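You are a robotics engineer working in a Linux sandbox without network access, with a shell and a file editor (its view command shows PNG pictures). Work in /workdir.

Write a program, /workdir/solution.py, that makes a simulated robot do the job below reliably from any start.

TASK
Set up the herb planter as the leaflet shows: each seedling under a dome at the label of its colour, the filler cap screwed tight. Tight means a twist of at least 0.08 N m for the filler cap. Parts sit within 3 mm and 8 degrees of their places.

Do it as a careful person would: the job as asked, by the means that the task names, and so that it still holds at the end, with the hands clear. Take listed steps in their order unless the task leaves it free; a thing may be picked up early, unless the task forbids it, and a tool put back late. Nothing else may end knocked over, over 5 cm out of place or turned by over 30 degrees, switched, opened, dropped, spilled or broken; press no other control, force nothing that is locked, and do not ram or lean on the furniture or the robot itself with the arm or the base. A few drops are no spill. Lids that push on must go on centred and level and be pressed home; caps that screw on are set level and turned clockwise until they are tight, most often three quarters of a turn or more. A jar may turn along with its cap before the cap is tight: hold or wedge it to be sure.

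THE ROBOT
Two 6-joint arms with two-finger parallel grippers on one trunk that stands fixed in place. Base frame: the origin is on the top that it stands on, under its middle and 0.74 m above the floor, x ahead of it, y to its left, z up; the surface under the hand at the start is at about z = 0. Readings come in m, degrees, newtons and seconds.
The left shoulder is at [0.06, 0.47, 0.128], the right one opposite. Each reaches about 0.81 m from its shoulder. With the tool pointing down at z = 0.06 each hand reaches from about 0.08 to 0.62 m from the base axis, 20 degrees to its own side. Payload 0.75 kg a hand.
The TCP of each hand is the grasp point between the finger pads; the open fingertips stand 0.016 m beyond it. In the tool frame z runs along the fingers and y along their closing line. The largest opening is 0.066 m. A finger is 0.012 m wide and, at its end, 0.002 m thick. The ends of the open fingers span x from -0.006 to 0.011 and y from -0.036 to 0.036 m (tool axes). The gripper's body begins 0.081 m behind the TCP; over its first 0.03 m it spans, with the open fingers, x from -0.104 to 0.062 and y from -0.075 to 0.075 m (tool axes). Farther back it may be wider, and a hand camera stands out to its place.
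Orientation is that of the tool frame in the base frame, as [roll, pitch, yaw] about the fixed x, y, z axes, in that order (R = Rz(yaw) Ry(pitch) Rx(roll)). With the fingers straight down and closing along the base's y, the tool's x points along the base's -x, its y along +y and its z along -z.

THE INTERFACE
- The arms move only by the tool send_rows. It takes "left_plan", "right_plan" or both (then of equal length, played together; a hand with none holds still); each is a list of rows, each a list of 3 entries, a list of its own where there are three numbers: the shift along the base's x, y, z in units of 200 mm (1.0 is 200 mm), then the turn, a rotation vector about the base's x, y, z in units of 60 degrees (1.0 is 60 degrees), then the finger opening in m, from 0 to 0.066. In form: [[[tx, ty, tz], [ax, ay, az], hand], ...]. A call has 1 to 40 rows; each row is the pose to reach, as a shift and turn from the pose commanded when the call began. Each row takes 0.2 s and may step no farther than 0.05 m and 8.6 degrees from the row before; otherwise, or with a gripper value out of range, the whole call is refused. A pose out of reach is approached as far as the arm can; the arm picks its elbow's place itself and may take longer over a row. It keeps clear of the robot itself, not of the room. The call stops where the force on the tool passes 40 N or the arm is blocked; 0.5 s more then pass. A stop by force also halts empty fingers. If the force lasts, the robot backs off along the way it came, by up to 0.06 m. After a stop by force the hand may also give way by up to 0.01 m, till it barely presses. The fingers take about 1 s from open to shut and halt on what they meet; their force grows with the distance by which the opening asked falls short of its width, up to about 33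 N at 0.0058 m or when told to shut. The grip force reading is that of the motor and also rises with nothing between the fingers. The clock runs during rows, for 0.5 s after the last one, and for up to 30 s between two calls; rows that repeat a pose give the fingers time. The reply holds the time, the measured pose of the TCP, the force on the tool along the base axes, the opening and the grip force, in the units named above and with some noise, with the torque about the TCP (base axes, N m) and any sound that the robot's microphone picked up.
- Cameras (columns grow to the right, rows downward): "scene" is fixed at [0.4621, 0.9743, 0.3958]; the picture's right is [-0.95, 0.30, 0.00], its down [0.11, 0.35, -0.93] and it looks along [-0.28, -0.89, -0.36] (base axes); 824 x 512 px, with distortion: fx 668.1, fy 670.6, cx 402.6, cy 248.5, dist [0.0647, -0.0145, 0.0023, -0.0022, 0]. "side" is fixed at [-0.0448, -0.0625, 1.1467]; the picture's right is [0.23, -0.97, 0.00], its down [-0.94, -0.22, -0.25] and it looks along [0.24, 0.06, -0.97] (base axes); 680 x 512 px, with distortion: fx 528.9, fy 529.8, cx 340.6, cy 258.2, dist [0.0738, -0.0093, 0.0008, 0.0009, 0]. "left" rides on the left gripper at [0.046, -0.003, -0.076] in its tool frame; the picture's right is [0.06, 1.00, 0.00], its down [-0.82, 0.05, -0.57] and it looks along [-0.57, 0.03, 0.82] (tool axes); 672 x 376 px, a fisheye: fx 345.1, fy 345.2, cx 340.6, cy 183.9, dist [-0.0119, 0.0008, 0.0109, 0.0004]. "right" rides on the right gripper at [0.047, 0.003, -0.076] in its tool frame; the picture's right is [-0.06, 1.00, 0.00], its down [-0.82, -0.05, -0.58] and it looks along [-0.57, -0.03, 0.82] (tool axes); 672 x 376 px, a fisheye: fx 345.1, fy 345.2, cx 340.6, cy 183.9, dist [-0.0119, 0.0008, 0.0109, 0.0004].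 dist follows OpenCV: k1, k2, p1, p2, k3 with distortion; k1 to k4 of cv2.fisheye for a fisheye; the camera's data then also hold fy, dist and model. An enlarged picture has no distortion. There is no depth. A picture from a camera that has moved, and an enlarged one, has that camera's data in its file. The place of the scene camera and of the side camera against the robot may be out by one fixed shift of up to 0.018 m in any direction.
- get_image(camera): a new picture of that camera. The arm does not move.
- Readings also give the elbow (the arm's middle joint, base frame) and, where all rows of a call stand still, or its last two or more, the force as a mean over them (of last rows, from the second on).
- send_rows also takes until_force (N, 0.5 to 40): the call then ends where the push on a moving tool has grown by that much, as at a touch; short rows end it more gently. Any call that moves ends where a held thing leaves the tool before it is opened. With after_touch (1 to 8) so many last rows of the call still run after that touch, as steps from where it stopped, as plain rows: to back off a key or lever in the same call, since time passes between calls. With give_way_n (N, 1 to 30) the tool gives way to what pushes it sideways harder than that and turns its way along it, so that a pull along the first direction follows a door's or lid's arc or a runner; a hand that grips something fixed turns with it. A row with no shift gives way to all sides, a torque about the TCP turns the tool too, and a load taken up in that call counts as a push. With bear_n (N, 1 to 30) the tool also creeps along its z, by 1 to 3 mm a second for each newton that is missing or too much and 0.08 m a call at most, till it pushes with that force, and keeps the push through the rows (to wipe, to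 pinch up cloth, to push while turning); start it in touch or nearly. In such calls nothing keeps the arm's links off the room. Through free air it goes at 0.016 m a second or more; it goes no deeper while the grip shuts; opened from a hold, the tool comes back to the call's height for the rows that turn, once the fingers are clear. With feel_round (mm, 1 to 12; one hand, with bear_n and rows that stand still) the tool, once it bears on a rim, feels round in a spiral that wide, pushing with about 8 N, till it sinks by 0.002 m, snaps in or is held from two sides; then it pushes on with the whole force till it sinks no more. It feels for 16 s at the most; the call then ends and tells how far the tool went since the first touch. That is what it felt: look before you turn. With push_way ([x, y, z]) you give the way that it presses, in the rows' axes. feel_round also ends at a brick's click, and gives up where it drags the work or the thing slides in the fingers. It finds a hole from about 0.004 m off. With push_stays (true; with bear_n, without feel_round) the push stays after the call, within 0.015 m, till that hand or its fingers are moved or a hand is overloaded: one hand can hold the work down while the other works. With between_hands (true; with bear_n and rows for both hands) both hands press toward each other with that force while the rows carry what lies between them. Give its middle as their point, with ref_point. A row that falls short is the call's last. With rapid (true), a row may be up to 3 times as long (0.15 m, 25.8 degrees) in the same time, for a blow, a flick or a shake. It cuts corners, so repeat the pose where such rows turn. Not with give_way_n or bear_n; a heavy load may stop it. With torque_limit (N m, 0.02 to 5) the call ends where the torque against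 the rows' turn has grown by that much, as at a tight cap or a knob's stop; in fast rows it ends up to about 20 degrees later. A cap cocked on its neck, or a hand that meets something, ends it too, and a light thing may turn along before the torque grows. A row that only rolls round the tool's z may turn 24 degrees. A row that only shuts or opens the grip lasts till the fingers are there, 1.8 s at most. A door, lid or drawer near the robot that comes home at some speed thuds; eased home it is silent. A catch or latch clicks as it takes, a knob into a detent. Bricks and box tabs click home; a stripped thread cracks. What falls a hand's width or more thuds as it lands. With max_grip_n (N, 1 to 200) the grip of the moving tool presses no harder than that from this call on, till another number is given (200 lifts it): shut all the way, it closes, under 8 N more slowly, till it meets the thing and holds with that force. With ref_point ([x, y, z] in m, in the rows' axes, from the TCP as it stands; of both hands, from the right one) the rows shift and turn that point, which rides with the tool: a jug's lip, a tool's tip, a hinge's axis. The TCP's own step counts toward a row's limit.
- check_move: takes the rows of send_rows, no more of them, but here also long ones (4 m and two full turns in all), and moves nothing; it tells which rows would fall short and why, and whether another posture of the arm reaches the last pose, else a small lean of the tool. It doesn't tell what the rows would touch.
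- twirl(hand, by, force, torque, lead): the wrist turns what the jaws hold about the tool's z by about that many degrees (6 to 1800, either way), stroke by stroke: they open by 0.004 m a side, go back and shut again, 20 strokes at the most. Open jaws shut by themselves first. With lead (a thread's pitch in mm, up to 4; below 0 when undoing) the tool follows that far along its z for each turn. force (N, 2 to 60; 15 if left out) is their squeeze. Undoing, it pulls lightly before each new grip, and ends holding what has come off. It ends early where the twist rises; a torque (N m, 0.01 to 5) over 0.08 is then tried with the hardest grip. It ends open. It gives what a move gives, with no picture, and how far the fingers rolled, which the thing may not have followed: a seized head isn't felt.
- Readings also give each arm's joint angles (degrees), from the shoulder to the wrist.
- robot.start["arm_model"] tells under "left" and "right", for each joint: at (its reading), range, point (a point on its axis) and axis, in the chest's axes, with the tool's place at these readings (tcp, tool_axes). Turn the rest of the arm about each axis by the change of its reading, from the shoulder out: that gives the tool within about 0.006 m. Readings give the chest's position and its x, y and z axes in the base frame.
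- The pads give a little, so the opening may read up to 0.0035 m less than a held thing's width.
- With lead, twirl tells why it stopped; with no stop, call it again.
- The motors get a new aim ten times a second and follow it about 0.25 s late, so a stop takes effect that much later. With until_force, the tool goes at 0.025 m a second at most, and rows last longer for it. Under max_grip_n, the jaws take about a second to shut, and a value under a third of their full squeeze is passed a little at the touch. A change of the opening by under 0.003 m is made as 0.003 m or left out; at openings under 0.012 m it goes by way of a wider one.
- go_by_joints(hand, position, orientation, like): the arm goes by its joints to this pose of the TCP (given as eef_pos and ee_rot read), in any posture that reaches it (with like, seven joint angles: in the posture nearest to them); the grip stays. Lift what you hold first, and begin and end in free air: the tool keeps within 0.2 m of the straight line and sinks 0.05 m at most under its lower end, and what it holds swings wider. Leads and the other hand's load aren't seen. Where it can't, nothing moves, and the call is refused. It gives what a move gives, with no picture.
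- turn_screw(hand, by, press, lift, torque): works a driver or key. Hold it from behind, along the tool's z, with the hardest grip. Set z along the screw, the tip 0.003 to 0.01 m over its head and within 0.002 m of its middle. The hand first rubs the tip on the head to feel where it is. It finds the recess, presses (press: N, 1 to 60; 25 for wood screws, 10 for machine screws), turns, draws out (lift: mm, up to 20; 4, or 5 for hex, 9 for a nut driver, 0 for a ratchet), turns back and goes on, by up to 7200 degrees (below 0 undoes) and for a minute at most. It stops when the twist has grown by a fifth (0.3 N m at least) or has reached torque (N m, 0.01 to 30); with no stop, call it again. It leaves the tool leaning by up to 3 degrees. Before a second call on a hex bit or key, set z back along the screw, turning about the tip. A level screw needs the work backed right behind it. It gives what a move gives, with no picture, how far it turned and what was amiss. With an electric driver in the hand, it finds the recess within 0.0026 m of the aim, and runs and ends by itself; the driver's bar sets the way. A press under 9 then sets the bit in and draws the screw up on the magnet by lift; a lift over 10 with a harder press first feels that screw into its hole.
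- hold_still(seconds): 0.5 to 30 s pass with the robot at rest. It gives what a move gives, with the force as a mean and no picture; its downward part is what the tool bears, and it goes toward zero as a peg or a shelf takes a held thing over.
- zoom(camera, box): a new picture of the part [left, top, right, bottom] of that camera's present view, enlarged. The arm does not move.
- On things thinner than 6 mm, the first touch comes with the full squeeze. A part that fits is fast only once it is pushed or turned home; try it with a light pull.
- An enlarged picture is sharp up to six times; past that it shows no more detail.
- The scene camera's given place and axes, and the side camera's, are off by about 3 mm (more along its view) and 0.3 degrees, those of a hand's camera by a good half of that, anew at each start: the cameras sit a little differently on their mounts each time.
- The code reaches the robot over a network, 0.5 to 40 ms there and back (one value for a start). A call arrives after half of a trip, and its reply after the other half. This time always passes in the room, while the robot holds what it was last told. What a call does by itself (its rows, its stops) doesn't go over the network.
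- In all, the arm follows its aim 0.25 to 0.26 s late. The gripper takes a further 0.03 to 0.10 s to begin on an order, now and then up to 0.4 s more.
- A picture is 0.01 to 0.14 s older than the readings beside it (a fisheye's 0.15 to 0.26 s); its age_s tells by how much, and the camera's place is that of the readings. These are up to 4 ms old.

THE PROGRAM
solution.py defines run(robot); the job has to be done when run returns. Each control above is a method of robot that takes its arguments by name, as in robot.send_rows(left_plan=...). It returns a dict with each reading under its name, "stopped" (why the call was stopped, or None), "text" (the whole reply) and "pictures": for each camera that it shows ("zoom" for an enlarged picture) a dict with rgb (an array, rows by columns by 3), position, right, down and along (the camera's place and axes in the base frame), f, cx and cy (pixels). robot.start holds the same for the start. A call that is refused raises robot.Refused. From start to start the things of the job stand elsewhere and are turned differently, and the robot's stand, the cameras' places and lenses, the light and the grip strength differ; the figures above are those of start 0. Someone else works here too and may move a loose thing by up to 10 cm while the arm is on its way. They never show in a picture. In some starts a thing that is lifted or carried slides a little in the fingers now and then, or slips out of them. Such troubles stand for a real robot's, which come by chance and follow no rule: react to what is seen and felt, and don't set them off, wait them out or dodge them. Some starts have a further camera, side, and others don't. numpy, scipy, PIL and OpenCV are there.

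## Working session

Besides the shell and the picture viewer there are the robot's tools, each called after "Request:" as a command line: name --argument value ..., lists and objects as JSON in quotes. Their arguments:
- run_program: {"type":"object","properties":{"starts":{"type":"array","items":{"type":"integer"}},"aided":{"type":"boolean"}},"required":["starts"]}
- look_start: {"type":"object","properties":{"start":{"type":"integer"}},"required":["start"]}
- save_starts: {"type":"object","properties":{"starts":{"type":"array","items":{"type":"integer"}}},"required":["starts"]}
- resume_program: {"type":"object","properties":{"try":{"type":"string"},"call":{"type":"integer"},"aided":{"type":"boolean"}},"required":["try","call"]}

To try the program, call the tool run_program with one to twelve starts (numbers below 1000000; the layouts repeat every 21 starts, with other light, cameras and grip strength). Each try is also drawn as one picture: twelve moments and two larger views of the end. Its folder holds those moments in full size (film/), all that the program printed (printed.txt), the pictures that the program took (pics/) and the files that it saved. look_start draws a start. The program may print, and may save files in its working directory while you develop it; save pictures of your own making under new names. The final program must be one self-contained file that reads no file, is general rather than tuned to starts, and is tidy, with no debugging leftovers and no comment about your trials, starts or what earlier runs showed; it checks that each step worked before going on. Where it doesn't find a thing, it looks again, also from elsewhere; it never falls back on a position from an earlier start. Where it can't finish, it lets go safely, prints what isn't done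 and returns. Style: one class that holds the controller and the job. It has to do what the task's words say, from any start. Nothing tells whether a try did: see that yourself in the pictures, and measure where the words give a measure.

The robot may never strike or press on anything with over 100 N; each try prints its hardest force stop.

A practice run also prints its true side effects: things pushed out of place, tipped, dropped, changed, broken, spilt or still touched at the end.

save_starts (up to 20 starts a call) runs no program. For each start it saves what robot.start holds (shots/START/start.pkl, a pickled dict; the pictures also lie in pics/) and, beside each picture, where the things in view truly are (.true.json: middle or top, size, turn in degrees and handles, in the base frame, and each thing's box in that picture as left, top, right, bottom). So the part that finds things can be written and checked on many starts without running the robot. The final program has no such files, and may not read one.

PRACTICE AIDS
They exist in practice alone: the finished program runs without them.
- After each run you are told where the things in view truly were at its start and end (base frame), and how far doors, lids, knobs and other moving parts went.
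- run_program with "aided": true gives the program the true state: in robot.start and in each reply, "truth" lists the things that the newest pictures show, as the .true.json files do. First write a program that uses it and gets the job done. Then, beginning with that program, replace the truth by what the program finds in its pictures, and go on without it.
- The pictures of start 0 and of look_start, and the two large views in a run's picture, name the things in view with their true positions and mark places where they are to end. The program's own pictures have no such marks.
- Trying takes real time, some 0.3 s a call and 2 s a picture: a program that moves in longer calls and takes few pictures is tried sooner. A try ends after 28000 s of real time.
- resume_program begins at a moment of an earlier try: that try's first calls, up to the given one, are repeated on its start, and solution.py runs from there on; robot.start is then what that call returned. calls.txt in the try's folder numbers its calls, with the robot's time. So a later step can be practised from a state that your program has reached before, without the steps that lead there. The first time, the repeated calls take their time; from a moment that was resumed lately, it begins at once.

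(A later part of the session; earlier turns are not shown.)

Request:
run_program --starts '[125,131,132,133,134,135,136,137,138,139,140,141]'

```text
start 125: the program ran to its end; ended at 1345 s after 520 calls; force stops 0; side effects: none; picture: runs/036_start125/film.png
truly, at the start (base frame, m): planter tank middle [0.28, 0.009, 0.035], turned -90.0 degrees; level float middle [0.2, -0.373, 0.045], turned 33.0 degrees; planter deck middle [0.442, 0.016, 0.021], turned -84.0 degrees; planting cup middle [0.118, 0.221, 0.024], turned 16.0 degrees; basil seedling middle [0.325, 0.262, 0.044], turned -88.0 degrees; seedling dome middle [0.352, -0.217, 0.035], turned 135.0 degrees; planting cup middle [0.285, 0.507, 0.024], turned -116.0 degrees; shiso seedling middle [0.074, 0.323, 0.04], turned 156.0 degrees; seedling dome middle [0.152, -0.267, 0.035], turned -124.0 degrees; planting cup middle [0.222, 0.326, 0.024], turned 23.0 degrees; chive seedling middle [0.322, 0.337, 0.044], turned -18.0 degrees; seedling dome middle [0.312, -0.43, 0.035], turned -117.0 degrees; lamp post middle [0.351, -0.325, 0.084], turned -73.0 degrees; lamp hood middle [0.451, 0.396, 0.015], turned -77.0 degrees; filler cap middle [0.504, -0.184, 0.008], turned -87.0 degrees; seedling holder middle [0.322, 0.337, 0.012], turned -88.0 degrees
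truly, at the end (base frame, m): planter tank middle [0.28, 0.009, 0.035], turned -90.0 degrees; level float middle [0.32, -0.114, 0.053], turned 70.0 degrees; planter deck middle [0.28, 0.01, 0.085], turned -90.0 degrees; planting cup middle [0.268, 0.01, 0.066], turned 61.0 degrees; basil seedling middle [0.268, 0.094, 0.086], turned -104.0 degrees; seedling dome middle [0.268, 0.095, 0.116], turned 0.0 degrees; planting cup middle [0.268, -0.076, 0.066], turned -43.0 degrees; shiso seedling middle [0.268, 0.01, 0.086], turned 96.0 degrees; seedling dome middle [0.269, 0.01, 0.116], turned 26.0 degrees; planting cup middle [0.267, 0.095, 0.066], turned 7.0 degrees; chive seedling middle [0.269, -0.076, 0.086], turned 102.0 degrees; seedling dome middle [0.268, -0.076, 0.116], turned 133.0 degrees; lamp post middle [0.322, 0.01, 0.159], turned 90.0 degrees; lamp hood middle [0.29, 0.01, 0.227], turned -90.0 degrees; filler cap middle [0.32, 0.136, 0.086], turned 138.0 degrees; seedling holder middle [0.323, 0.337, 0.012], turned -88.0 degrees
the dome 3 is not where it was
The planter is set up.
calls 520 real 1320

start 131: the program ran to its end; ended at 1172 s after 463 calls; force stops 0; side effects: none; picture: runs/036_start131/film.png
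truly, at the start (base frame, m): planter tank middle [0.207, 0.088, 0.035], turned -83.0 degrees; level float middle [0.288, -0.206, 0.045], turned -47.0 degrees; planter deck middle [0.41, -0.026, 0.021], turned -97.0 degrees; planting cup middle [0.101, 0.309, 0.024], turned -108.0 degrees; basil seedling middle [0.325, 0.326, 0.044], turned -87.0 degrees; seedling dome middle [0.169, -0.218, 0.035], turned -4.0 degrees; planting cup middle [0.23, 0.369, 0.024], turned -111.0 degrees; shiso seedling middle [0.317, 0.476, 0.044], turned -52.0 degrees; seedling dome middle [0.059, -0.323, 0.035], turned 33.0 degrees; planting cup middle [0.21, 0.525, 0.024], turned -58.0 degrees; chive seedling middle [0.321, 0.401, 0.044], turned -17.0 degrees; seedling dome middle [0.289, -0.347, 0.035], turned 88.0 degrees; lamp post middle [0.394, -0.319, 0.084], turned -103.0 degrees; lamp hood middle [0.434, 0.285, 0.015], turned -96.0 degrees; filler cap middle [0.25, -0.13, 0.008], turned -165.0 degrees; post holder middle [0.394, -0.319, 0.014], turned -103.0 degrees
truly, at the end (base frame, m): planter tank middle [0.207, 0.088, 0.035], turned -83.0 degrees; level float middle [0.261, -0.03, 0.053], turned -26.0 degrees; planter deck middle [0.207, 0.087, 0.085], turned -83.0 degrees; planting cup middle [0.206, 0.001, 0.066], turned -101.0 degrees; basil seedling middle [0.186, 0.169, 0.086], turned -126.0 degrees; seedling dome middle [0.196, 0.086, 0.116], turned -162.0 degrees; planting cup middle [0.186, 0.17, 0.066], turned -150.0 degrees; shiso seedling middle [0.196, 0.085, 0.086], turned -120.0 degrees; seedling dome middle [0.186, 0.169, 0.116], turned -169.0 degrees; planting cup middle [0.196, 0.085, 0.066], turned -97.0 degrees; chive seedling middle [0.206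, 0.0, 0.086], turned -71.0 degrees; seedling dome middle [0.205, 0.002, 0.116], turned 109.0 degrees; lamp post middle [0.249, 0.092, 0.159], turned 97.0 degrees; lamp hood middle [0.218, 0.089, 0.227], turned -83.0 degrees; filler cap middle [0.233, 0.217, 0.086], turned -68.0 degrees; seedling holder middle [0.321, 0.401, 0.012], turned -87.0 degrees
The planter is set up.
calls 463 real 1087

start 132: the program ran to its end; ended at 1459 s after 558 calls; force stops 0; side effects: none; picture: runs/036_start132/film.png
truly, at the start (base frame, m): planter tank middle [0.26, 0.03, 0.035], turned -83.0 degrees; level float middle [0.418, -0.129, 0.045], turned 155.0 degrees; planter deck middle [0.432, 0.066, 0.021], turned -87.0 degrees; planting cup middle [0.209, 0.294, 0.024], turned 22.0 degrees; basil seedling middle [0.337, 0.303, 0.044], turned -90.0 degrees; seedling dome middle [0.305, -0.201, 0.035], turned 1.0 degrees; planting cup middle [0.086, 0.339, 0.024], turned 105.0 degrees; shiso seedling middle [0.418, 0.549, 0.04], turned 53.0 degrees; seedling dome middle [0.049, -0.125, 0.035], turned -95.0 degrees; planting cup middle [0.271, 0.554, 0.024], turned 92.0 degrees; chive seedling middle [0.337, 0.378, 0.044], turned -20.0 degrees; seedling dome middle [0.281, -0.303, 0.035], turned 166.0 degrees; lamp post middle [0.392, -0.332, 0.084], turned -76.0 degrees; lamp hood middle [0.544, 0.384, 0.015], turned -11.0 degrees; filler cap middle [0.445, -0.22, 0.008], turned -3.0 degrees; post holder middle [0.392, -0.332, 0.014], turned -76.0 degrees
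truly, at the end (base frame, m): planter tank middle [0.261, 0.028, 0.035], turned -84.0 degrees; level float middle [0.313, -0.092, 0.053], turned 161.0 degrees; planter deck middle [0.261, 0.028, 0.085], turned -84.0 degrees; planting cup middle [0.24, 0.11, 0.066], turned -2.0 degrees; basil seedling middle [0.241, 0.109, 0.086], turned -130.0 degrees; seedling dome middle [0.241, 0.11, 0.116], turned -128.0 degrees; planting cup middle [0.249, 0.026, 0.066], turned 156.0 degrees; shiso seedling middle [0.249, 0.026, 0.086], turned -31.0 degrees; seedling dome middle [0.258, -0.057, 0.116], turned -105.0 degrees; planting cup middle [0.258, -0.058, 0.066], turned 168.0 degrees; chive seedling middle [0.259, -0.059, 0.086], turned 75.0 degrees; seedling dome middle [0.249, 0.027, 0.116], turned 52.0 degrees; lamp post middle [0.303, 0.033, 0.159], turned 96.0 degrees; lamp hood middle [0.271, 0.03, 0.228], turned -84.0 degrees; filler cap middle [0.288, 0.157, 0.086], turned -88.0 degrees; seedling holder middle [0.337, 0.377, 0.012], turned -90.0 degrees
the left arm was stopped: stopped in row 14 (left hand): the held thing left the tool; the commanded pose is now the measured one
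the left arm was stopped: stopped in row 18 (left hand): the held thing left the tool; the commanded pose is now the measured one
The planter is set up.
calls 558 real 1257

start 133: the program ran to its end; ended at 1319 s after 503 calls; force stops 0; side effects: none; picture: runs/036_start133/film.png
truly, at the start (base frame, m): planter tank middle [0.189, -0.105, 0.035], turned -80.0 degrees; level float middle [0.337, -0.444, 0.045], turned -82.0 degrees; planter deck middle [0.426, -0.158, 0.021], turned -88.0 degrees; planting cup middle [0.286, 0.144, 0.024], turned -95.0 degrees; basil seedling middle [0.361, 0.046, 0.04], turned -32.0 degrees; seedling dome middle [0.175, -0.339, 0.035], turned -55.0 degrees; planting cup middle [0.216, 0.367, 0.024], turned -15.0 degrees; shiso seedling middle [0.258, 0.268, 0.04], turned 15.0 degrees; seedling dome middle [0.242, -0.45, 0.035], turned -2.0 degrees; planting cup middle [0.465, 0.041, 0.024], turned -92.0 degrees; chive seedling middle [0.149, 0.225, 0.04], turned -68.0 degrees; seedling dome middle [0.206, -0.591, 0.035], turned 162.0 degrees; lamp post middle [0.352, -0.51, 0.084], turned -87.0 degrees; lamp hood middle [0.55, 0.276, 0.015], turned 8.0 degrees; filler cap middle [0.401, -0.378, 0.008], turned 6.0 degrees; planter leaflet middle [0.628, -0.122, 0.133], turned -90.0 degrees
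truly, at the end (base frame, m): planter tank middle [0.189, -0.105, 0.035], turned -80.0 degrees; level float middle [0.249, -0.221, 0.053], turned 4.0 degrees; planter deck middle [0.189, -0.105, 0.085], turned -80.0 degrees; planting cup middle [0.177, -0.108, 0.066], turned 110.0 degrees; basil seedling middle [0.163, -0.026, 0.086], turned -52.0 degrees; seedling dome middle [0.163, -0.025, 0.116], turned -30.0 degrees; planting cup middle [0.163, -0.025, 0.066], turned -65.0 degrees; shiso seedling middle [0.177, -0.109, 0.086], turned -169.0 degrees; seedling dome middle [0.192, -0.191, 0.116], turned 53.0 degrees; planting cup middle [0.192, -0.191, 0.066], turned 99.0 degrees; chive seedling middle [0.192, -0.19, 0.086], turned 3.0 degrees; seedling dome middle [0.177, -0.108, 0.116], turned -83.0 degrees; lamp post middle [0.23, -0.098, 0.159], turned -80.0 degrees; lamp hood middle [0.199, -0.104, 0.227], turned -80.0 degrees; filler cap middle [0.207, 0.026, 0.086], turned -118.0 degrees; post holder middle [0.351, -0.51, 0.014], turned -87.0 degrees
The planter is set up.
calls 503 real 1159

start 134: the program ran to its end; ended at 1178 s after 461 calls; force stops 0; side effects: none; picture: runs/036_start134/film.png
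truly, at the start (base frame, m): planter tank middle [0.193, 0.01, 0.035], turned -71.0 degrees; level float middle [0.326, -0.294, 0.045], turned -144.0 degrees; planter deck middle [0.417, 0.016, 0.021], turned -93.0 degrees; planting cup middle [0.14, 0.237, 0.024], turned 118.0 degrees; basil seedling middle [0.376, 0.266, 0.044], turned -92.0 degrees; seedling dome middle [0.233, -0.239, 0.035], turned -84.0 degrees; planting cup middle [0.166, 0.332, 0.024], turned 19.0 degrees; shiso seedling middle [0.326, 0.501, 0.04], turned 160.0 degrees; seedling dome middle [0.043, -0.292, 0.035], turned 76.0 degrees; planting cup middle [0.273, 0.241, 0.024], turned -115.0 degrees; chive seedling middle [0.378, 0.341, 0.044], turned -22.0 degrees; seedling dome middle [0.366, -0.43, 0.035], turned 169.0 degrees; lamp post middle [0.463, -0.343, 0.084], turned -73.0 degrees; lamp hood middle [0.562, 0.316, 0.015], turned -168.0 degrees; filler cap middle [0.394, -0.23, 0.008], turned -59.0 degrees; seedling holder middle [0.378, 0.341, 0.012], turned -92.0 degrees
truly, at the end (base frame, m): planter tank middle [0.193, 0.01, 0.035], turned -71.0 degrees; level float middle [0.27, -0.095, 0.053], turned -111.0 degrees; planter deck middle [0.192, 0.009, 0.085], turned -71.0 degrees; planting cup middle [0.181, 0.005, 0.066], turned 79.0 degrees; basil seedling middle [0.154, 0.085, 0.086], turned -133.0 degrees; seedling dome middle [0.181, 0.004, 0.116], turned -66.0 degrees; planting cup middle [0.209, -0.077, 0.066], turned 157.0 degrees; shiso seedling middle [0.181, 0.004, 0.086], turned 89.0 degrees; seedling dome middle [0.208, -0.075, 0.116], turned 35.0 degrees; planting cup middle [0.153, 0.085, 0.066], turned -75.0 degrees; chive seedling middle [0.209,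 -0.075, 0.086], turned 133.0 degrees; seedling dome middle [0.153, 0.084, 0.116], turned 97.0 degrees; lamp post middle [0.232, 0.022, 0.159], turned 109.0 degrees; lamp hood middle [0.202, 0.012, 0.227], turned -71.0 degrees; filler cap middle [0.19, 0.141, 0.086], turned 4.0 degrees; seedling holder middle [0.377, 0.341, 0.012], turned -92.0 degrees
the cup 1 is not where it was
The planter is set up.
calls 461 real 1057

start 135: the program ran to its end; ended at 1282 s after 500 calls; force stops 0; side effects: none; picture: runs/036_start135/film.png
truly, at the start (base frame, m): planter tank middle [0.241, -0.072, 0.035], turned -101.0 degrees; level float middle [0.362, -0.439, 0.045], turned 142.0 degrees; planter deck middle [0.422, -0.158, 0.021], turned -91.0 degrees; planting cup middle [0.192, 0.223, 0.024], turned -145.0 degrees; basil seedling middle [0.475, 0.084, 0.04], turned -54.0 degrees; seedling dome middle [0.108, -0.305, 0.035], turned -176.0 degrees; planting cup middle [0.271, 0.401, 0.024], turned 74.0 degrees; shiso seedling middle [0.34, 0.3, 0.044], turned -62.0 degrees; seedling dome middle [0.292, -0.345, 0.035], turned -149.0 degrees; planting cup middle [0.081, 0.32, 0.024], turned -164.0 degrees; chive seedling middle [0.33, 0.225, 0.044], turned -27.0 degrees; seedling dome middle [0.245, -0.491, 0.035], turned -10.0 degrees; lamp post middle [0.459, -0.473, 0.084], turned -70.0 degrees; lamp hood middle [0.469, 0.283, 0.015], turned 90.0 degrees; filler cap middle [0.413, -0.367, 0.008], turned -116.0 degrees; seedling holder middle [0.33, 0.225, 0.012], turned -97.0 degrees
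truly, at the end (base frame, m): planter tank middle [0.242, -0.072, 0.035], turned -101.0 degrees; level float middle [0.255, -0.202, 0.053], turned 176.0 degrees; planter deck middle [0.241, -0.072, 0.085], turned -102.0 degrees; planting cup middle [0.247, 0.015, 0.066], turned -155.0 degrees; basil seedling middle [0.247, 0.014, 0.086], turned -6.0 degrees; seedling dome middle [0.212, -0.154, 0.116], turned 172.0 degrees; planting cup middle [0.23, -0.069, 0.066], turned -133.0 degrees; shiso seedling middle [0.231, -0.069, 0.086], turned 47.0 degrees; seedling dome middle [0.231, -0.069, 0.116], turned -115.0 degrees; planting cup middle [0.213, -0.153, 0.066], turned 49.0 degrees; chive seedling middle [0.214, -0.154, 0.086], turned 141.0 degrees; seedling dome middle [0.248, 0.014, 0.116], turned -97.0 degrees; lamp post middle [0.283, -0.08, 0.159], turned -102.0 degrees; lamp hood middle [0.252, -0.074, 0.228], turned -102.0 degrees; filler cap middle [0.307, 0.043, 0.086], turned -98.0 degrees; post holder middle [0.459, -0.473, 0.014], turned -70.0 degrees
The planter is set up.
calls 500 real 1268

start 136: the program ran to its end; ended at 1467 s after 538 calls; force stops 0; side effects: none; picture: runs/036_start136/film.png
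truly, at the start (base frame, m): planter tank middle [0.271, -0.09, 0.035], turned -91.0 degrees; level float middle [0.357, -0.327, 0.045], turned 176.0 degrees; planter deck middle [0.446, -0.114, 0.021], turned -94.0 degrees; planting cup middle [0.145, 0.073, 0.024], turned 155.0 degrees; basil seedling middle [0.36, 0.149, 0.044], turned -90.0 degrees; seedling dome middle [0.279, -0.304, 0.035], turned -94.0 degrees; planting cup middle [0.274, 0.156, 0.024], turned 2.0 degrees; shiso seedling middle [0.409, 0.377, 0.04], turned -85.0 degrees; seedling dome middle [0.132, -0.269, 0.035], turned -113.0 degrees; planting cup middle [0.075, 0.228, 0.024], turned -93.0 degrees; chive seedling middle [0.27, 0.26, 0.04], turned -151.0 degrees; seedling dome middle [0.249, -0.408, 0.035], turned 13.0 degrees; lamp post middle [0.48, -0.474, 0.084], turned -101.0 degrees; lamp hood middle [0.471, 0.218, 0.015], turned 91.0 degrees; filler cap middle [0.373, -0.395, 0.008], turned 16.0 degrees; seedling holder middle [0.36, 0.224, 0.012], turned -90.0 degrees
truly, at the end (base frame, m): planter tank middle [0.271, -0.09, 0.035], turned -91.0 degrees; level float middle [0.308, -0.215, 0.053], turned -171.0 degrees; planter deck middle [0.271, -0.091, 0.085], turned -91.0 degrees; planting cup middle [0.259, -0.089, 0.066], turned -133.0 degrees; basil seedling middle [0.262, -0.007, 0.086], turned -106.0 degrees; seedling dome middle [0.262, -0.005, 0.116], turned 174.0 degrees; planting cup middle [0.258, -0.174, 0.066], turned -16.0 degrees; shiso seedling middle [0.259, -0.09, 0.086], turned 61.0 degrees; seedling dome middle [0.259, -0.174, 0.116], turned -131.0 degrees; planting cup middle [0.262, -0.005, 0.066], turned -70.0 degrees; chive seedling middle [0.259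, -0.173, 0.086], turned 162.0 degrees; seedling dome middle [0.26, -0.089, 0.116], turned 53.0 degrees; lamp post middle [0.313, -0.092, 0.159], turned -91.0 degrees; lamp hood middle [0.282, -0.091, 0.228], turned -91.0 degrees; filler cap middle [0.315, 0.034, 0.086], turned 89.0 degrees; post holder middle [0.48, -0.474, 0.014], turned -101.0 degrees
the cup 3 is not where it was
The planter is set up.
calls 538 real 1300

start 137: the program ran to its end; ended at 1462 s after 569 calls; force stops 0; side effects: none; picture: runs/036_start137/film.png
truly, at the start (base frame, m): planter tank middle [0.286, 0.014, 0.035], turned -90.0 degrees; level float middle [0.075, -0.279, 0.045], turned 97.0 degrees; planter deck middle [0.445, -0.017, 0.021], turned -95.0 degrees; planting cup middle [0.166, 0.128, 0.024], turned -27.0 degrees; basil seedling middle [0.294, 0.235, 0.04], turned 9.0 degrees; seedling dome middle [0.108, -0.202, 0.035], turned 68.0 degrees; planting cup middle [0.199, 0.278, 0.024], turned 40.0 degrees; shiso seedling middle [0.372, 0.502, 0.04], turned -58.0 degrees; seedling dome middle [0.26, -0.214, 0.035], turned 88.0 degrees; planting cup middle [0.213, 0.484, 0.024], turned -156.0 degrees; chive seedling middle [0.378, 0.315, 0.044], turned -22.0 degrees; seedling dome middle [0.279, -0.422, 0.035], turned 175.0 degrees; lamp post middle [0.486, -0.341, 0.084], turned -90.0 degrees; lamp hood middle [0.488, 0.372, 0.015], turned -93.0 degrees; filler cap middle [0.285, -0.298, 0.008], turned 148.0 degrees; seedling holder middle [0.378, 0.315, 0.012], turned -92.0 degrees
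truly, at the end (base frame, m): planter tank middle [0.287, 0.013, 0.035], turned -90.0 degrees; level float middle [0.326, -0.111, 0.053], turned 67.0 degrees; planter deck middle [0.287, 0.013, 0.085], turned -90.0 degrees; planting cup middle [0.275, -0.073, 0.066], turned -162.0 degrees; basil seedling middle [0.276, 0.097, 0.086], turned -87.0 degrees; seedling dome middle [0.276, 0.014, 0.116], turned -156.0 degrees; planting cup middle [0.276, 0.097, 0.066], turned -17.0 degrees; shiso seedling middle [0.276, 0.013, 0.086], turned -119.0 degrees; seedling dome middle [0.276, 0.098, 0.116], turned -32.0 degrees; planting cup middle [0.275, 0.013, 0.066], turned 68.0 degrees; chive seedling middle [0.275, -0.073, 0.086], turned 28.0 degrees; seedling dome middle [0.275, -0.073, 0.116], turned -140.0 degrees; lamp post middle [0.329, 0.013, 0.159], turned 90.0 degrees; lamp hood middle [0.298, 0.014, 0.228], turned -90.0 degrees; filler cap middle [0.329, 0.138, 0.086], turned 38.0 degrees; seedling holder middle [0.378, 0.315, 0.012], turned -92.0 degrees
the left arm was stopped: stopped in row 7 (left hand): the held thing left the tool; the commanded pose is now the measured one
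the left arm was stopped: stopped in row 6 (left hand): the held thing left the tool; the commanded pose is now the measured one
The planter is set up.
calls 569 real 1360

start 138: the program ran to its end; ended at 1249 s after 500 calls; force stops 0; side effects: none; picture: runs/036_start138/film.png
truly, at the start (base frame, m): planter tank middle [0.232, -0.067, 0.035], turned 93.0 degrees; level float middle [0.328, -0.253, 0.045], turned 31.0 degrees; planter deck middle [0.402, -0.055, 0.021], turned 90.0 degrees; planting cup middle [0.054, 0.187, 0.024], turned 149.0 degrees; basil seedling middle [0.376, 0.176, 0.044], turned -90.0 degrees; seedling dome middle [0.219, -0.286, 0.035], turned -27.0 degrees; planting cup middle [0.075, 0.087, 0.024], turned 28.0 degrees; shiso seedling middle [0.169, 0.361, 0.04], turned -115.0 degrees; seedling dome middle [0.317, -0.331, 0.035], turned -155.0 degrees; planting cup middle [0.153, 0.219, 0.024], turned 69.0 degrees; chive seedling middle [0.376, 0.251, 0.044], turned -20.0 degrees; seedling dome middle [0.236, -0.434, 0.035], turned 168.0 degrees; lamp post middle [0.38, -0.491, 0.084], turned -106.0 degrees; lamp hood middle [0.633, 0.259, 0.015], turned -96.0 degrees; filler cap middle [0.449, -0.391, 0.008], turned 89.0 degrees; seedling holder middle [0.376, 0.251, 0.012], turned -90.0 degrees
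truly, at the end (base frame, m): planter tank middle [0.232, -0.067, 0.035], turned 93.0 degrees; level float middle [0.187, 0.055, 0.053], turned -147.0 degrees; planter deck middle [0.232, -0.066, 0.085], turned 92.0 degrees; planting cup middle [0.248, -0.149, 0.066], turned -73.0 degrees; basil seedling middle [0.248, -0.151, 0.086], turned 108.0 degrees; seedling dome middle [0.245, -0.065, 0.116], turned -10.0 degrees; planting cup middle [0.241, 0.019, 0.066], turned 46.0 degrees; shiso seedling middle [0.246, -0.065, 0.086], turned 6.0 degrees; seedling dome middle [0.247, -0.149, 0.116], turned -122.0 degrees; planting cup middle [0.244, -0.066, 0.066], turned -64.0 degrees; chive seedling middle [0.241, 0.018, 0.086], turned -48.0 degrees; seedling dome middle [0.241, 0.019, 0.116], turned 20.0 degrees; lamp post middle [0.19, -0.068, 0.159], turned -88.0 degrees; lamp hood middle [0.221, -0.066, 0.228], turned 92.0 degrees; filler cap middle [0.196, -0.194, 0.086], turned -13.0 degrees; post holder middle [0.38, -0.492, 0.014], turned -106.0 degrees
The planter is set up.
calls 500 real 1182

start 139: the program ran to its end; ended at 1459 s after 552 calls; force stops 0; side effects: none; picture: runs/036_start139/film.png
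truly, at the start (base frame, m): planter tank middle [0.277, -0.091, 0.035], turned -93.0 degrees; level float middle [0.296, -0.46, 0.045], turned -129.0 degrees; planter deck middle [0.442, -0.09, 0.021], turned -91.0 degrees; planting cup middle [0.1, 0.27, 0.024], turned 133.0 degrees; basil seedling middle [0.161, 0.079, 0.04], turned -26.0 degrees; seedling dome middle [0.169, -0.337, 0.035], turned -101.0 degrees; planting cup middle [0.262, 0.186, 0.024], turned -74.0 degrees; shiso seedling middle [0.125, 0.168, 0.04], turned 165.0 degrees; seedling dome middle [0.267, -0.344, 0.035], turned 122.0 degrees; planting cup middle [0.391, 0.414, 0.024], turned 94.0 degrees; chive seedling middle [0.381, 0.217, 0.044], turned -16.0 degrees; seedling dome middle [0.195, -0.578, 0.035], turned 143.0 degrees; lamp post middle [0.415, -0.447, 0.084], turned -63.0 degrees; lamp hood middle [0.57, 0.249, 0.015], turned -2.0 degrees; filler cap middle [0.453, -0.359, 0.008], turned -141.0 degrees; seedling holder middle [0.381, 0.217, 0.012], turned -86.0 degrees
truly, at the end (base frame, m): planter tank middle [0.277, -0.091, 0.035], turned -93.0 degrees; level float middle [0.309, -0.217, 0.053], turned -57.0 degrees; planter deck middle [0.277, -0.091, 0.085], turned -93.0 degrees; planting cup middle [0.266, -0.091, 0.066], turned -21.0 degrees; basil seedling middle [0.272, -0.005, 0.086], turned -136.0 degrees; seedling dome middle [0.266, -0.091, 0.116], turned -90.0 degrees; planting cup middle [0.261, -0.176, 0.066], turned -91.0 degrees; shiso seedling middle [0.266, -0.091, 0.086], turned 11.0 degrees; seedling dome middle [0.272, -0.005, 0.116], turned -61.0 degrees; planting cup middle [0.272, -0.006, 0.066], turned 43.0 degrees; chive seedling middle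 [0.261, -0.174, 0.086], turned -5.0 degrees; seedling dome middle [0.261, -0.176, 0.116], turned -130.0 degrees; lamp post middle [0.319, -0.094, 0.159], turned -93.0 degrees; lamp hood middle [0.288, -0.093, 0.228], turned -93.0 degrees; filler cap middle [0.326, 0.032, 0.086], turned -160.0 degrees; post holder middle [0.415, -0.447, 0.014], turned -63.0 degrees
the cup 3 is not where it was
The planter is set up.
calls 552 real 1383

start 140: the program ran to its end; ended at 1342 s after 494 calls; force stops 0; side effects: none; picture: runs/036_start140/film.png
truly, at the start (base frame, m): planter tank middle [0.27, -0.086, 0.035], turned -90.0 degrees; level float middle [0.078, -0.311, 0.045], turned -124.0 degrees; planter deck middle [0.429, -0.093, 0.021], turned -87.0 degrees; planting cup middle [0.145, 0.079, 0.024], turned -175.0 degrees; basil seedling middle [0.317, 0.117, 0.04], turned 145.0 degrees; seedling dome middle [0.055, -0.157, 0.035], turned 145.0 degrees; planting cup middle [0.138, 0.197, 0.024], turned 130.0 degrees; shiso seedling middle [0.342, 0.334, 0.044], turned -49.0 degrees; seedling dome middle [0.273, -0.301, 0.035], turned 76.0 degrees; planting cup middle [0.194, 0.371, 0.024], turned 146.0 degrees; chive seedling middle [0.246, 0.216, 0.04], turned 173.0 degrees; seedling dome middle [0.283, -0.475, 0.035], turned 15.0 degrees; lamp post middle [0.456, -0.442, 0.084], turned -103.0 degrees; lamp hood middle [0.544, 0.302, 0.015], turned 36.0 degrees; filler cap middle [0.351, -0.286, 0.008], turned -41.0 degrees; seedling holder middle [0.35, 0.259, 0.012], turned -84.0 degrees
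truly, at the end (base frame, m): planter tank middle [0.271, -0.087, 0.035], turned -90.0 degrees; level float middle [0.31, -0.211, 0.053], turned -168.0 degrees; planter deck middle [0.27, -0.087, 0.085], turned -90.0 degrees; planting cup middle [0.258, -0.172, 0.066], turned 20.0 degrees; basil seedling middle [0.26, -0.003, 0.086], turned 130.0 degrees; seedling dome middle [0.259, -0.088, 0.116], turned 116.0 degrees; planting cup middle [0.258, -0.088, 0.066], turned -19.0 degrees; shiso seedling middle [0.259, -0.089, 0.086], turned 117.0 degrees; seedling dome middle [0.259, -0.002, 0.116], turned -118.0 degrees; planting cup middle [0.259, -0.002, 0.066], turned 42.0 degrees; chive seedling middle [0.258, -0.172, 0.086], turned -37.0 degrees; seedling dome middle [0.259, -0.171, 0.116], turned 76.0 degrees; lamp post middle [0.312, -0.088, 0.159], turned 90.0 degrees; lamp hood middle [0.281, -0.088, 0.228], turned -90.0 degrees; filler cap middle [0.312, 0.038, 0.086], turned -11.0 degrees; post holder middle [0.456, -0.442, 0.014], turned -103.0 degrees
the cup 1 is not where it was
The planter is set up.
calls 494 real 1233

start 141: the program ran to its end; ended at 1191 s after 478 calls; force stops 0; side effects: none; picture: runs/036_start141/film.png
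truly, at the start (base frame, m): planter tank middle [0.265, 0.044, 0.035], turned 94.0 degrees; level float middle [0.207, -0.4, 0.045], turned 167.0 degrees; planter deck middle [0.449, -0.016, 0.021], turned -96.0 degrees; planting cup middle [0.267, 0.405, 0.024], turned -52.0 degrees; basil seedling middle [0.357, 0.272, 0.044], turned -90.0 degrees; seedling dome middle [0.151, -0.198, 0.035], turned -109.0 degrees; planting cup middle [0.375, 0.537, 0.024], turned 121.0 degrees; shiso seedling middle [0.358, 0.422, 0.044], turned -55.0 degrees; seedling dome middle [0.257, -0.31, 0.035], turned -80.0 degrees; planting cup middle [0.081, 0.301, 0.024], turned -155.0 degrees; chive seedling middle [0.262, 0.321, 0.04], turned 174.0 degrees; seedling dome middle [0.453, -0.366, 0.035], turned 1.0 degrees; lamp post middle [0.498, -0.253, 0.084], turned -89.0 degrees; lamp hood middle [0.463, 0.323, 0.015], turned -101.0 degrees; filler cap middle [0.326, -0.158, 0.008], turned 177.0 degrees; post holder middle [0.498, -0.253, 0.014], turned -89.0 degrees
truly, at the end (base frame, m): planter tank middle [0.265, 0.044, 0.035], turned 94.0 degrees; level float middle [0.218, 0.166, 0.053], turned 65.0 degrees; planter deck middle [0.265, 0.044, 0.085], turned 93.0 degrees; planting cup middle [0.277, 0.045, 0.066], turned -79.0 degrees; basil seedling middle [0.283, -0.042, 0.086], turned 93.0 degrees; seedling dome middle [0.272, 0.13, 0.116], turned 29.0 degrees; planting cup middle [0.282, -0.04, 0.066], turned -116.0 degrees; shiso seedling middle [0.277, 0.044, 0.086], turned -97.0 degrees; seedling dome middle [0.277, 0.045, 0.116], turned 163.0 degrees; planting cup middle [0.272, 0.13, 0.066], turned -122.0 degrees; chive seedling middle [0.272, 0.13,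 0.086], turned 163.0 degrees; seedling dome middle [0.283, -0.04, 0.116], turned 49.0 degrees; lamp post middle [0.223, 0.041, 0.159], turned -87.0 degrees; lamp hood middle [0.254, 0.043, 0.228], turned 93.0 degrees; filler cap middle [0.231, -0.084, 0.086], turned -14.0 degrees; seedling holder middle [0.358, 0.347, 0.012], turned -90.0 degrees
The planter is set up.
calls 478 real 1060
```

```bash
cd /workdir; python3 exp/ev.py 036 2>&1 | cut -c1-230 | head -60; python3 exp/stats.py 036
```

```text
== 125 45 MISSING ['cup 3', 'sleeve', 'post'] | 82 FOUND cup 3 [281 508 -0] | 429 !dome 3 lost | 431 FOUND dome 3 [254 -357 -0] | 474 WIGGLE post 0.9000
== 131 44 MISSING ['sleeve', 'post'] | 344 WIGGLE dome 1 0.9000 | 420 WIGGLE post 0.9000 | 421 WIGGLE post 1.8000
== 132 44 MISSING ['cup 3', 'sleeve', 'post'] | 83 FOUND cup 3 [274 551 0] | 131 !left row 14 (left hand): held thing left tool | 132 DROPPED deck [392 61 159] | 142 FOUND fallen deck [454 62 0] | 322 !left row 18 (left hand): hel
== 133 45 MISSING ['sleeve', 'post']
== 134 45 MISSING ['sleeve', 'post'] | 185 !cup 1 lost | 187 FOUND cup 1 [271 149 -0]
== 135 45 MISSING ['sleeve', 'post'] | 98 WIGGLE deck 0.9000 | 311 WIGGLE purple 0.9000 | 312 WIGGLE purple 1.8000
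== 136 44 MISSING ['cup 2', 'cup 3', 'sleeve', 'post'] | 60 FOUND cup 2 [139 69 -0] | 84 FOUND cup 3 [269 151 -0] | 268 !cup 3 lost | 272 FOUND cup 3 [207 175 -0]
== 137 45 MISSING ['cup 3', 'sleeve', 'post'] | 61 FOUND cup 3 [165 130 -0] | 227 !left row 7 (left hand): held thing left tool | 228 DROPPED cup 1 [198 278 48] | 239 FOUND fallen cup 1 [222 299 17] | 309 !left row 7 (left hand): 
== 138 44 MISSING ['sleeve', 'post']
== 139 44 MISSING ['hood', 'dome 3', 'sleeve', 'post'] | 47 FOUND dome 3 [190 -580 -0] | 72 FOUND hood [572 273 -0] | 259 !cup 3 lost | 539 WIGGLE hood 0.9000 | 540 WIGGLE hood 1.8000
== 140 44 MISSING ['cup 3', 'dome 3', 'sleeve', 'post'] | 49 FOUND dome 3 [287 -473 -0] | 60 FOUND cup 3 [141 79 -0] | 117 WIGGLE deck 0.9000 | 208 !cup 1 lost
== 141 44 MISSING ['sleeve', 'post'] | 436 WIGGLE post 0.9000
float 12 lag [-0.1  1.2  2. ] end [-0.6 -0.2  0.7] doubt 25 [0.36 0.8 ] side 0.8 proud [0.1 0.1 0.1] tilt 0.5 wig
deck  13 lag [0.3 1.5 1.6] end [-0.6  0.1  2.5] doubt 39 [0.68 0.97] side 0.7 proud [0.2 0.2 0.2] tilt 0.1 wig 135:98 140:117
cap   16 lag [0.1 1.  1.2] end [-0.3  0.2  0.8] doubt 24 [0.32 0.4 ] side 0.2 proud [-3.9 -3.9 -3.8] tilt 0.7 wig
cup   37 lag [0.1 1.4 2.5] end [-1.7  0.   0.8] doubt 72 [0.31 0.36] side 1.2 proud [0.3 0.3 0.4] tilt 0.5 wig
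seed  41 lag [0.9 1.5 2.6] end [-1.5  0.2  1.8] doubt 90 [0.46 5.52] side 1.4 proud [0.3 0.3 0.5] tilt 0.9 wig 135:311 135:312
dome  36 lag [0.2 1.1 5.4] end [-1.9 -0.2  2.1] doubt 72 [0.4  0.57] side 1.3 proud [0.2 0.2 0.2] tilt 0.6 wig 131:344 132:442 132:443
post  12 lag [0.2 1.5 4.4] end [-0.6  0.8  1.9] doubt 37 [0.42 3.93] side 0.5 proud [0.2 0.4 0.4] tilt 3.3 wig 125:474 131:420 131:421 141:436
hood  18 lag [0.3 1.3 1.8] end [-0.3  1.   1.9] doubt 40 [0.66 0.9 ] side 0.4 proud [0.8 1.  1.5] tilt 1.7 wig 137:556 137:557 139:539 139:540
deck 98%/0.95 tank 99%/1.00 hood 93%/0.94 tray 98%/0.98 seed 98%/0.76 cup 92%/0.89 dome 96%/0.92 stand 99%/0.97 cap 99%/0.96 float 100%/0.96 post 98%/0.93 sleeve 100%/0.76
```

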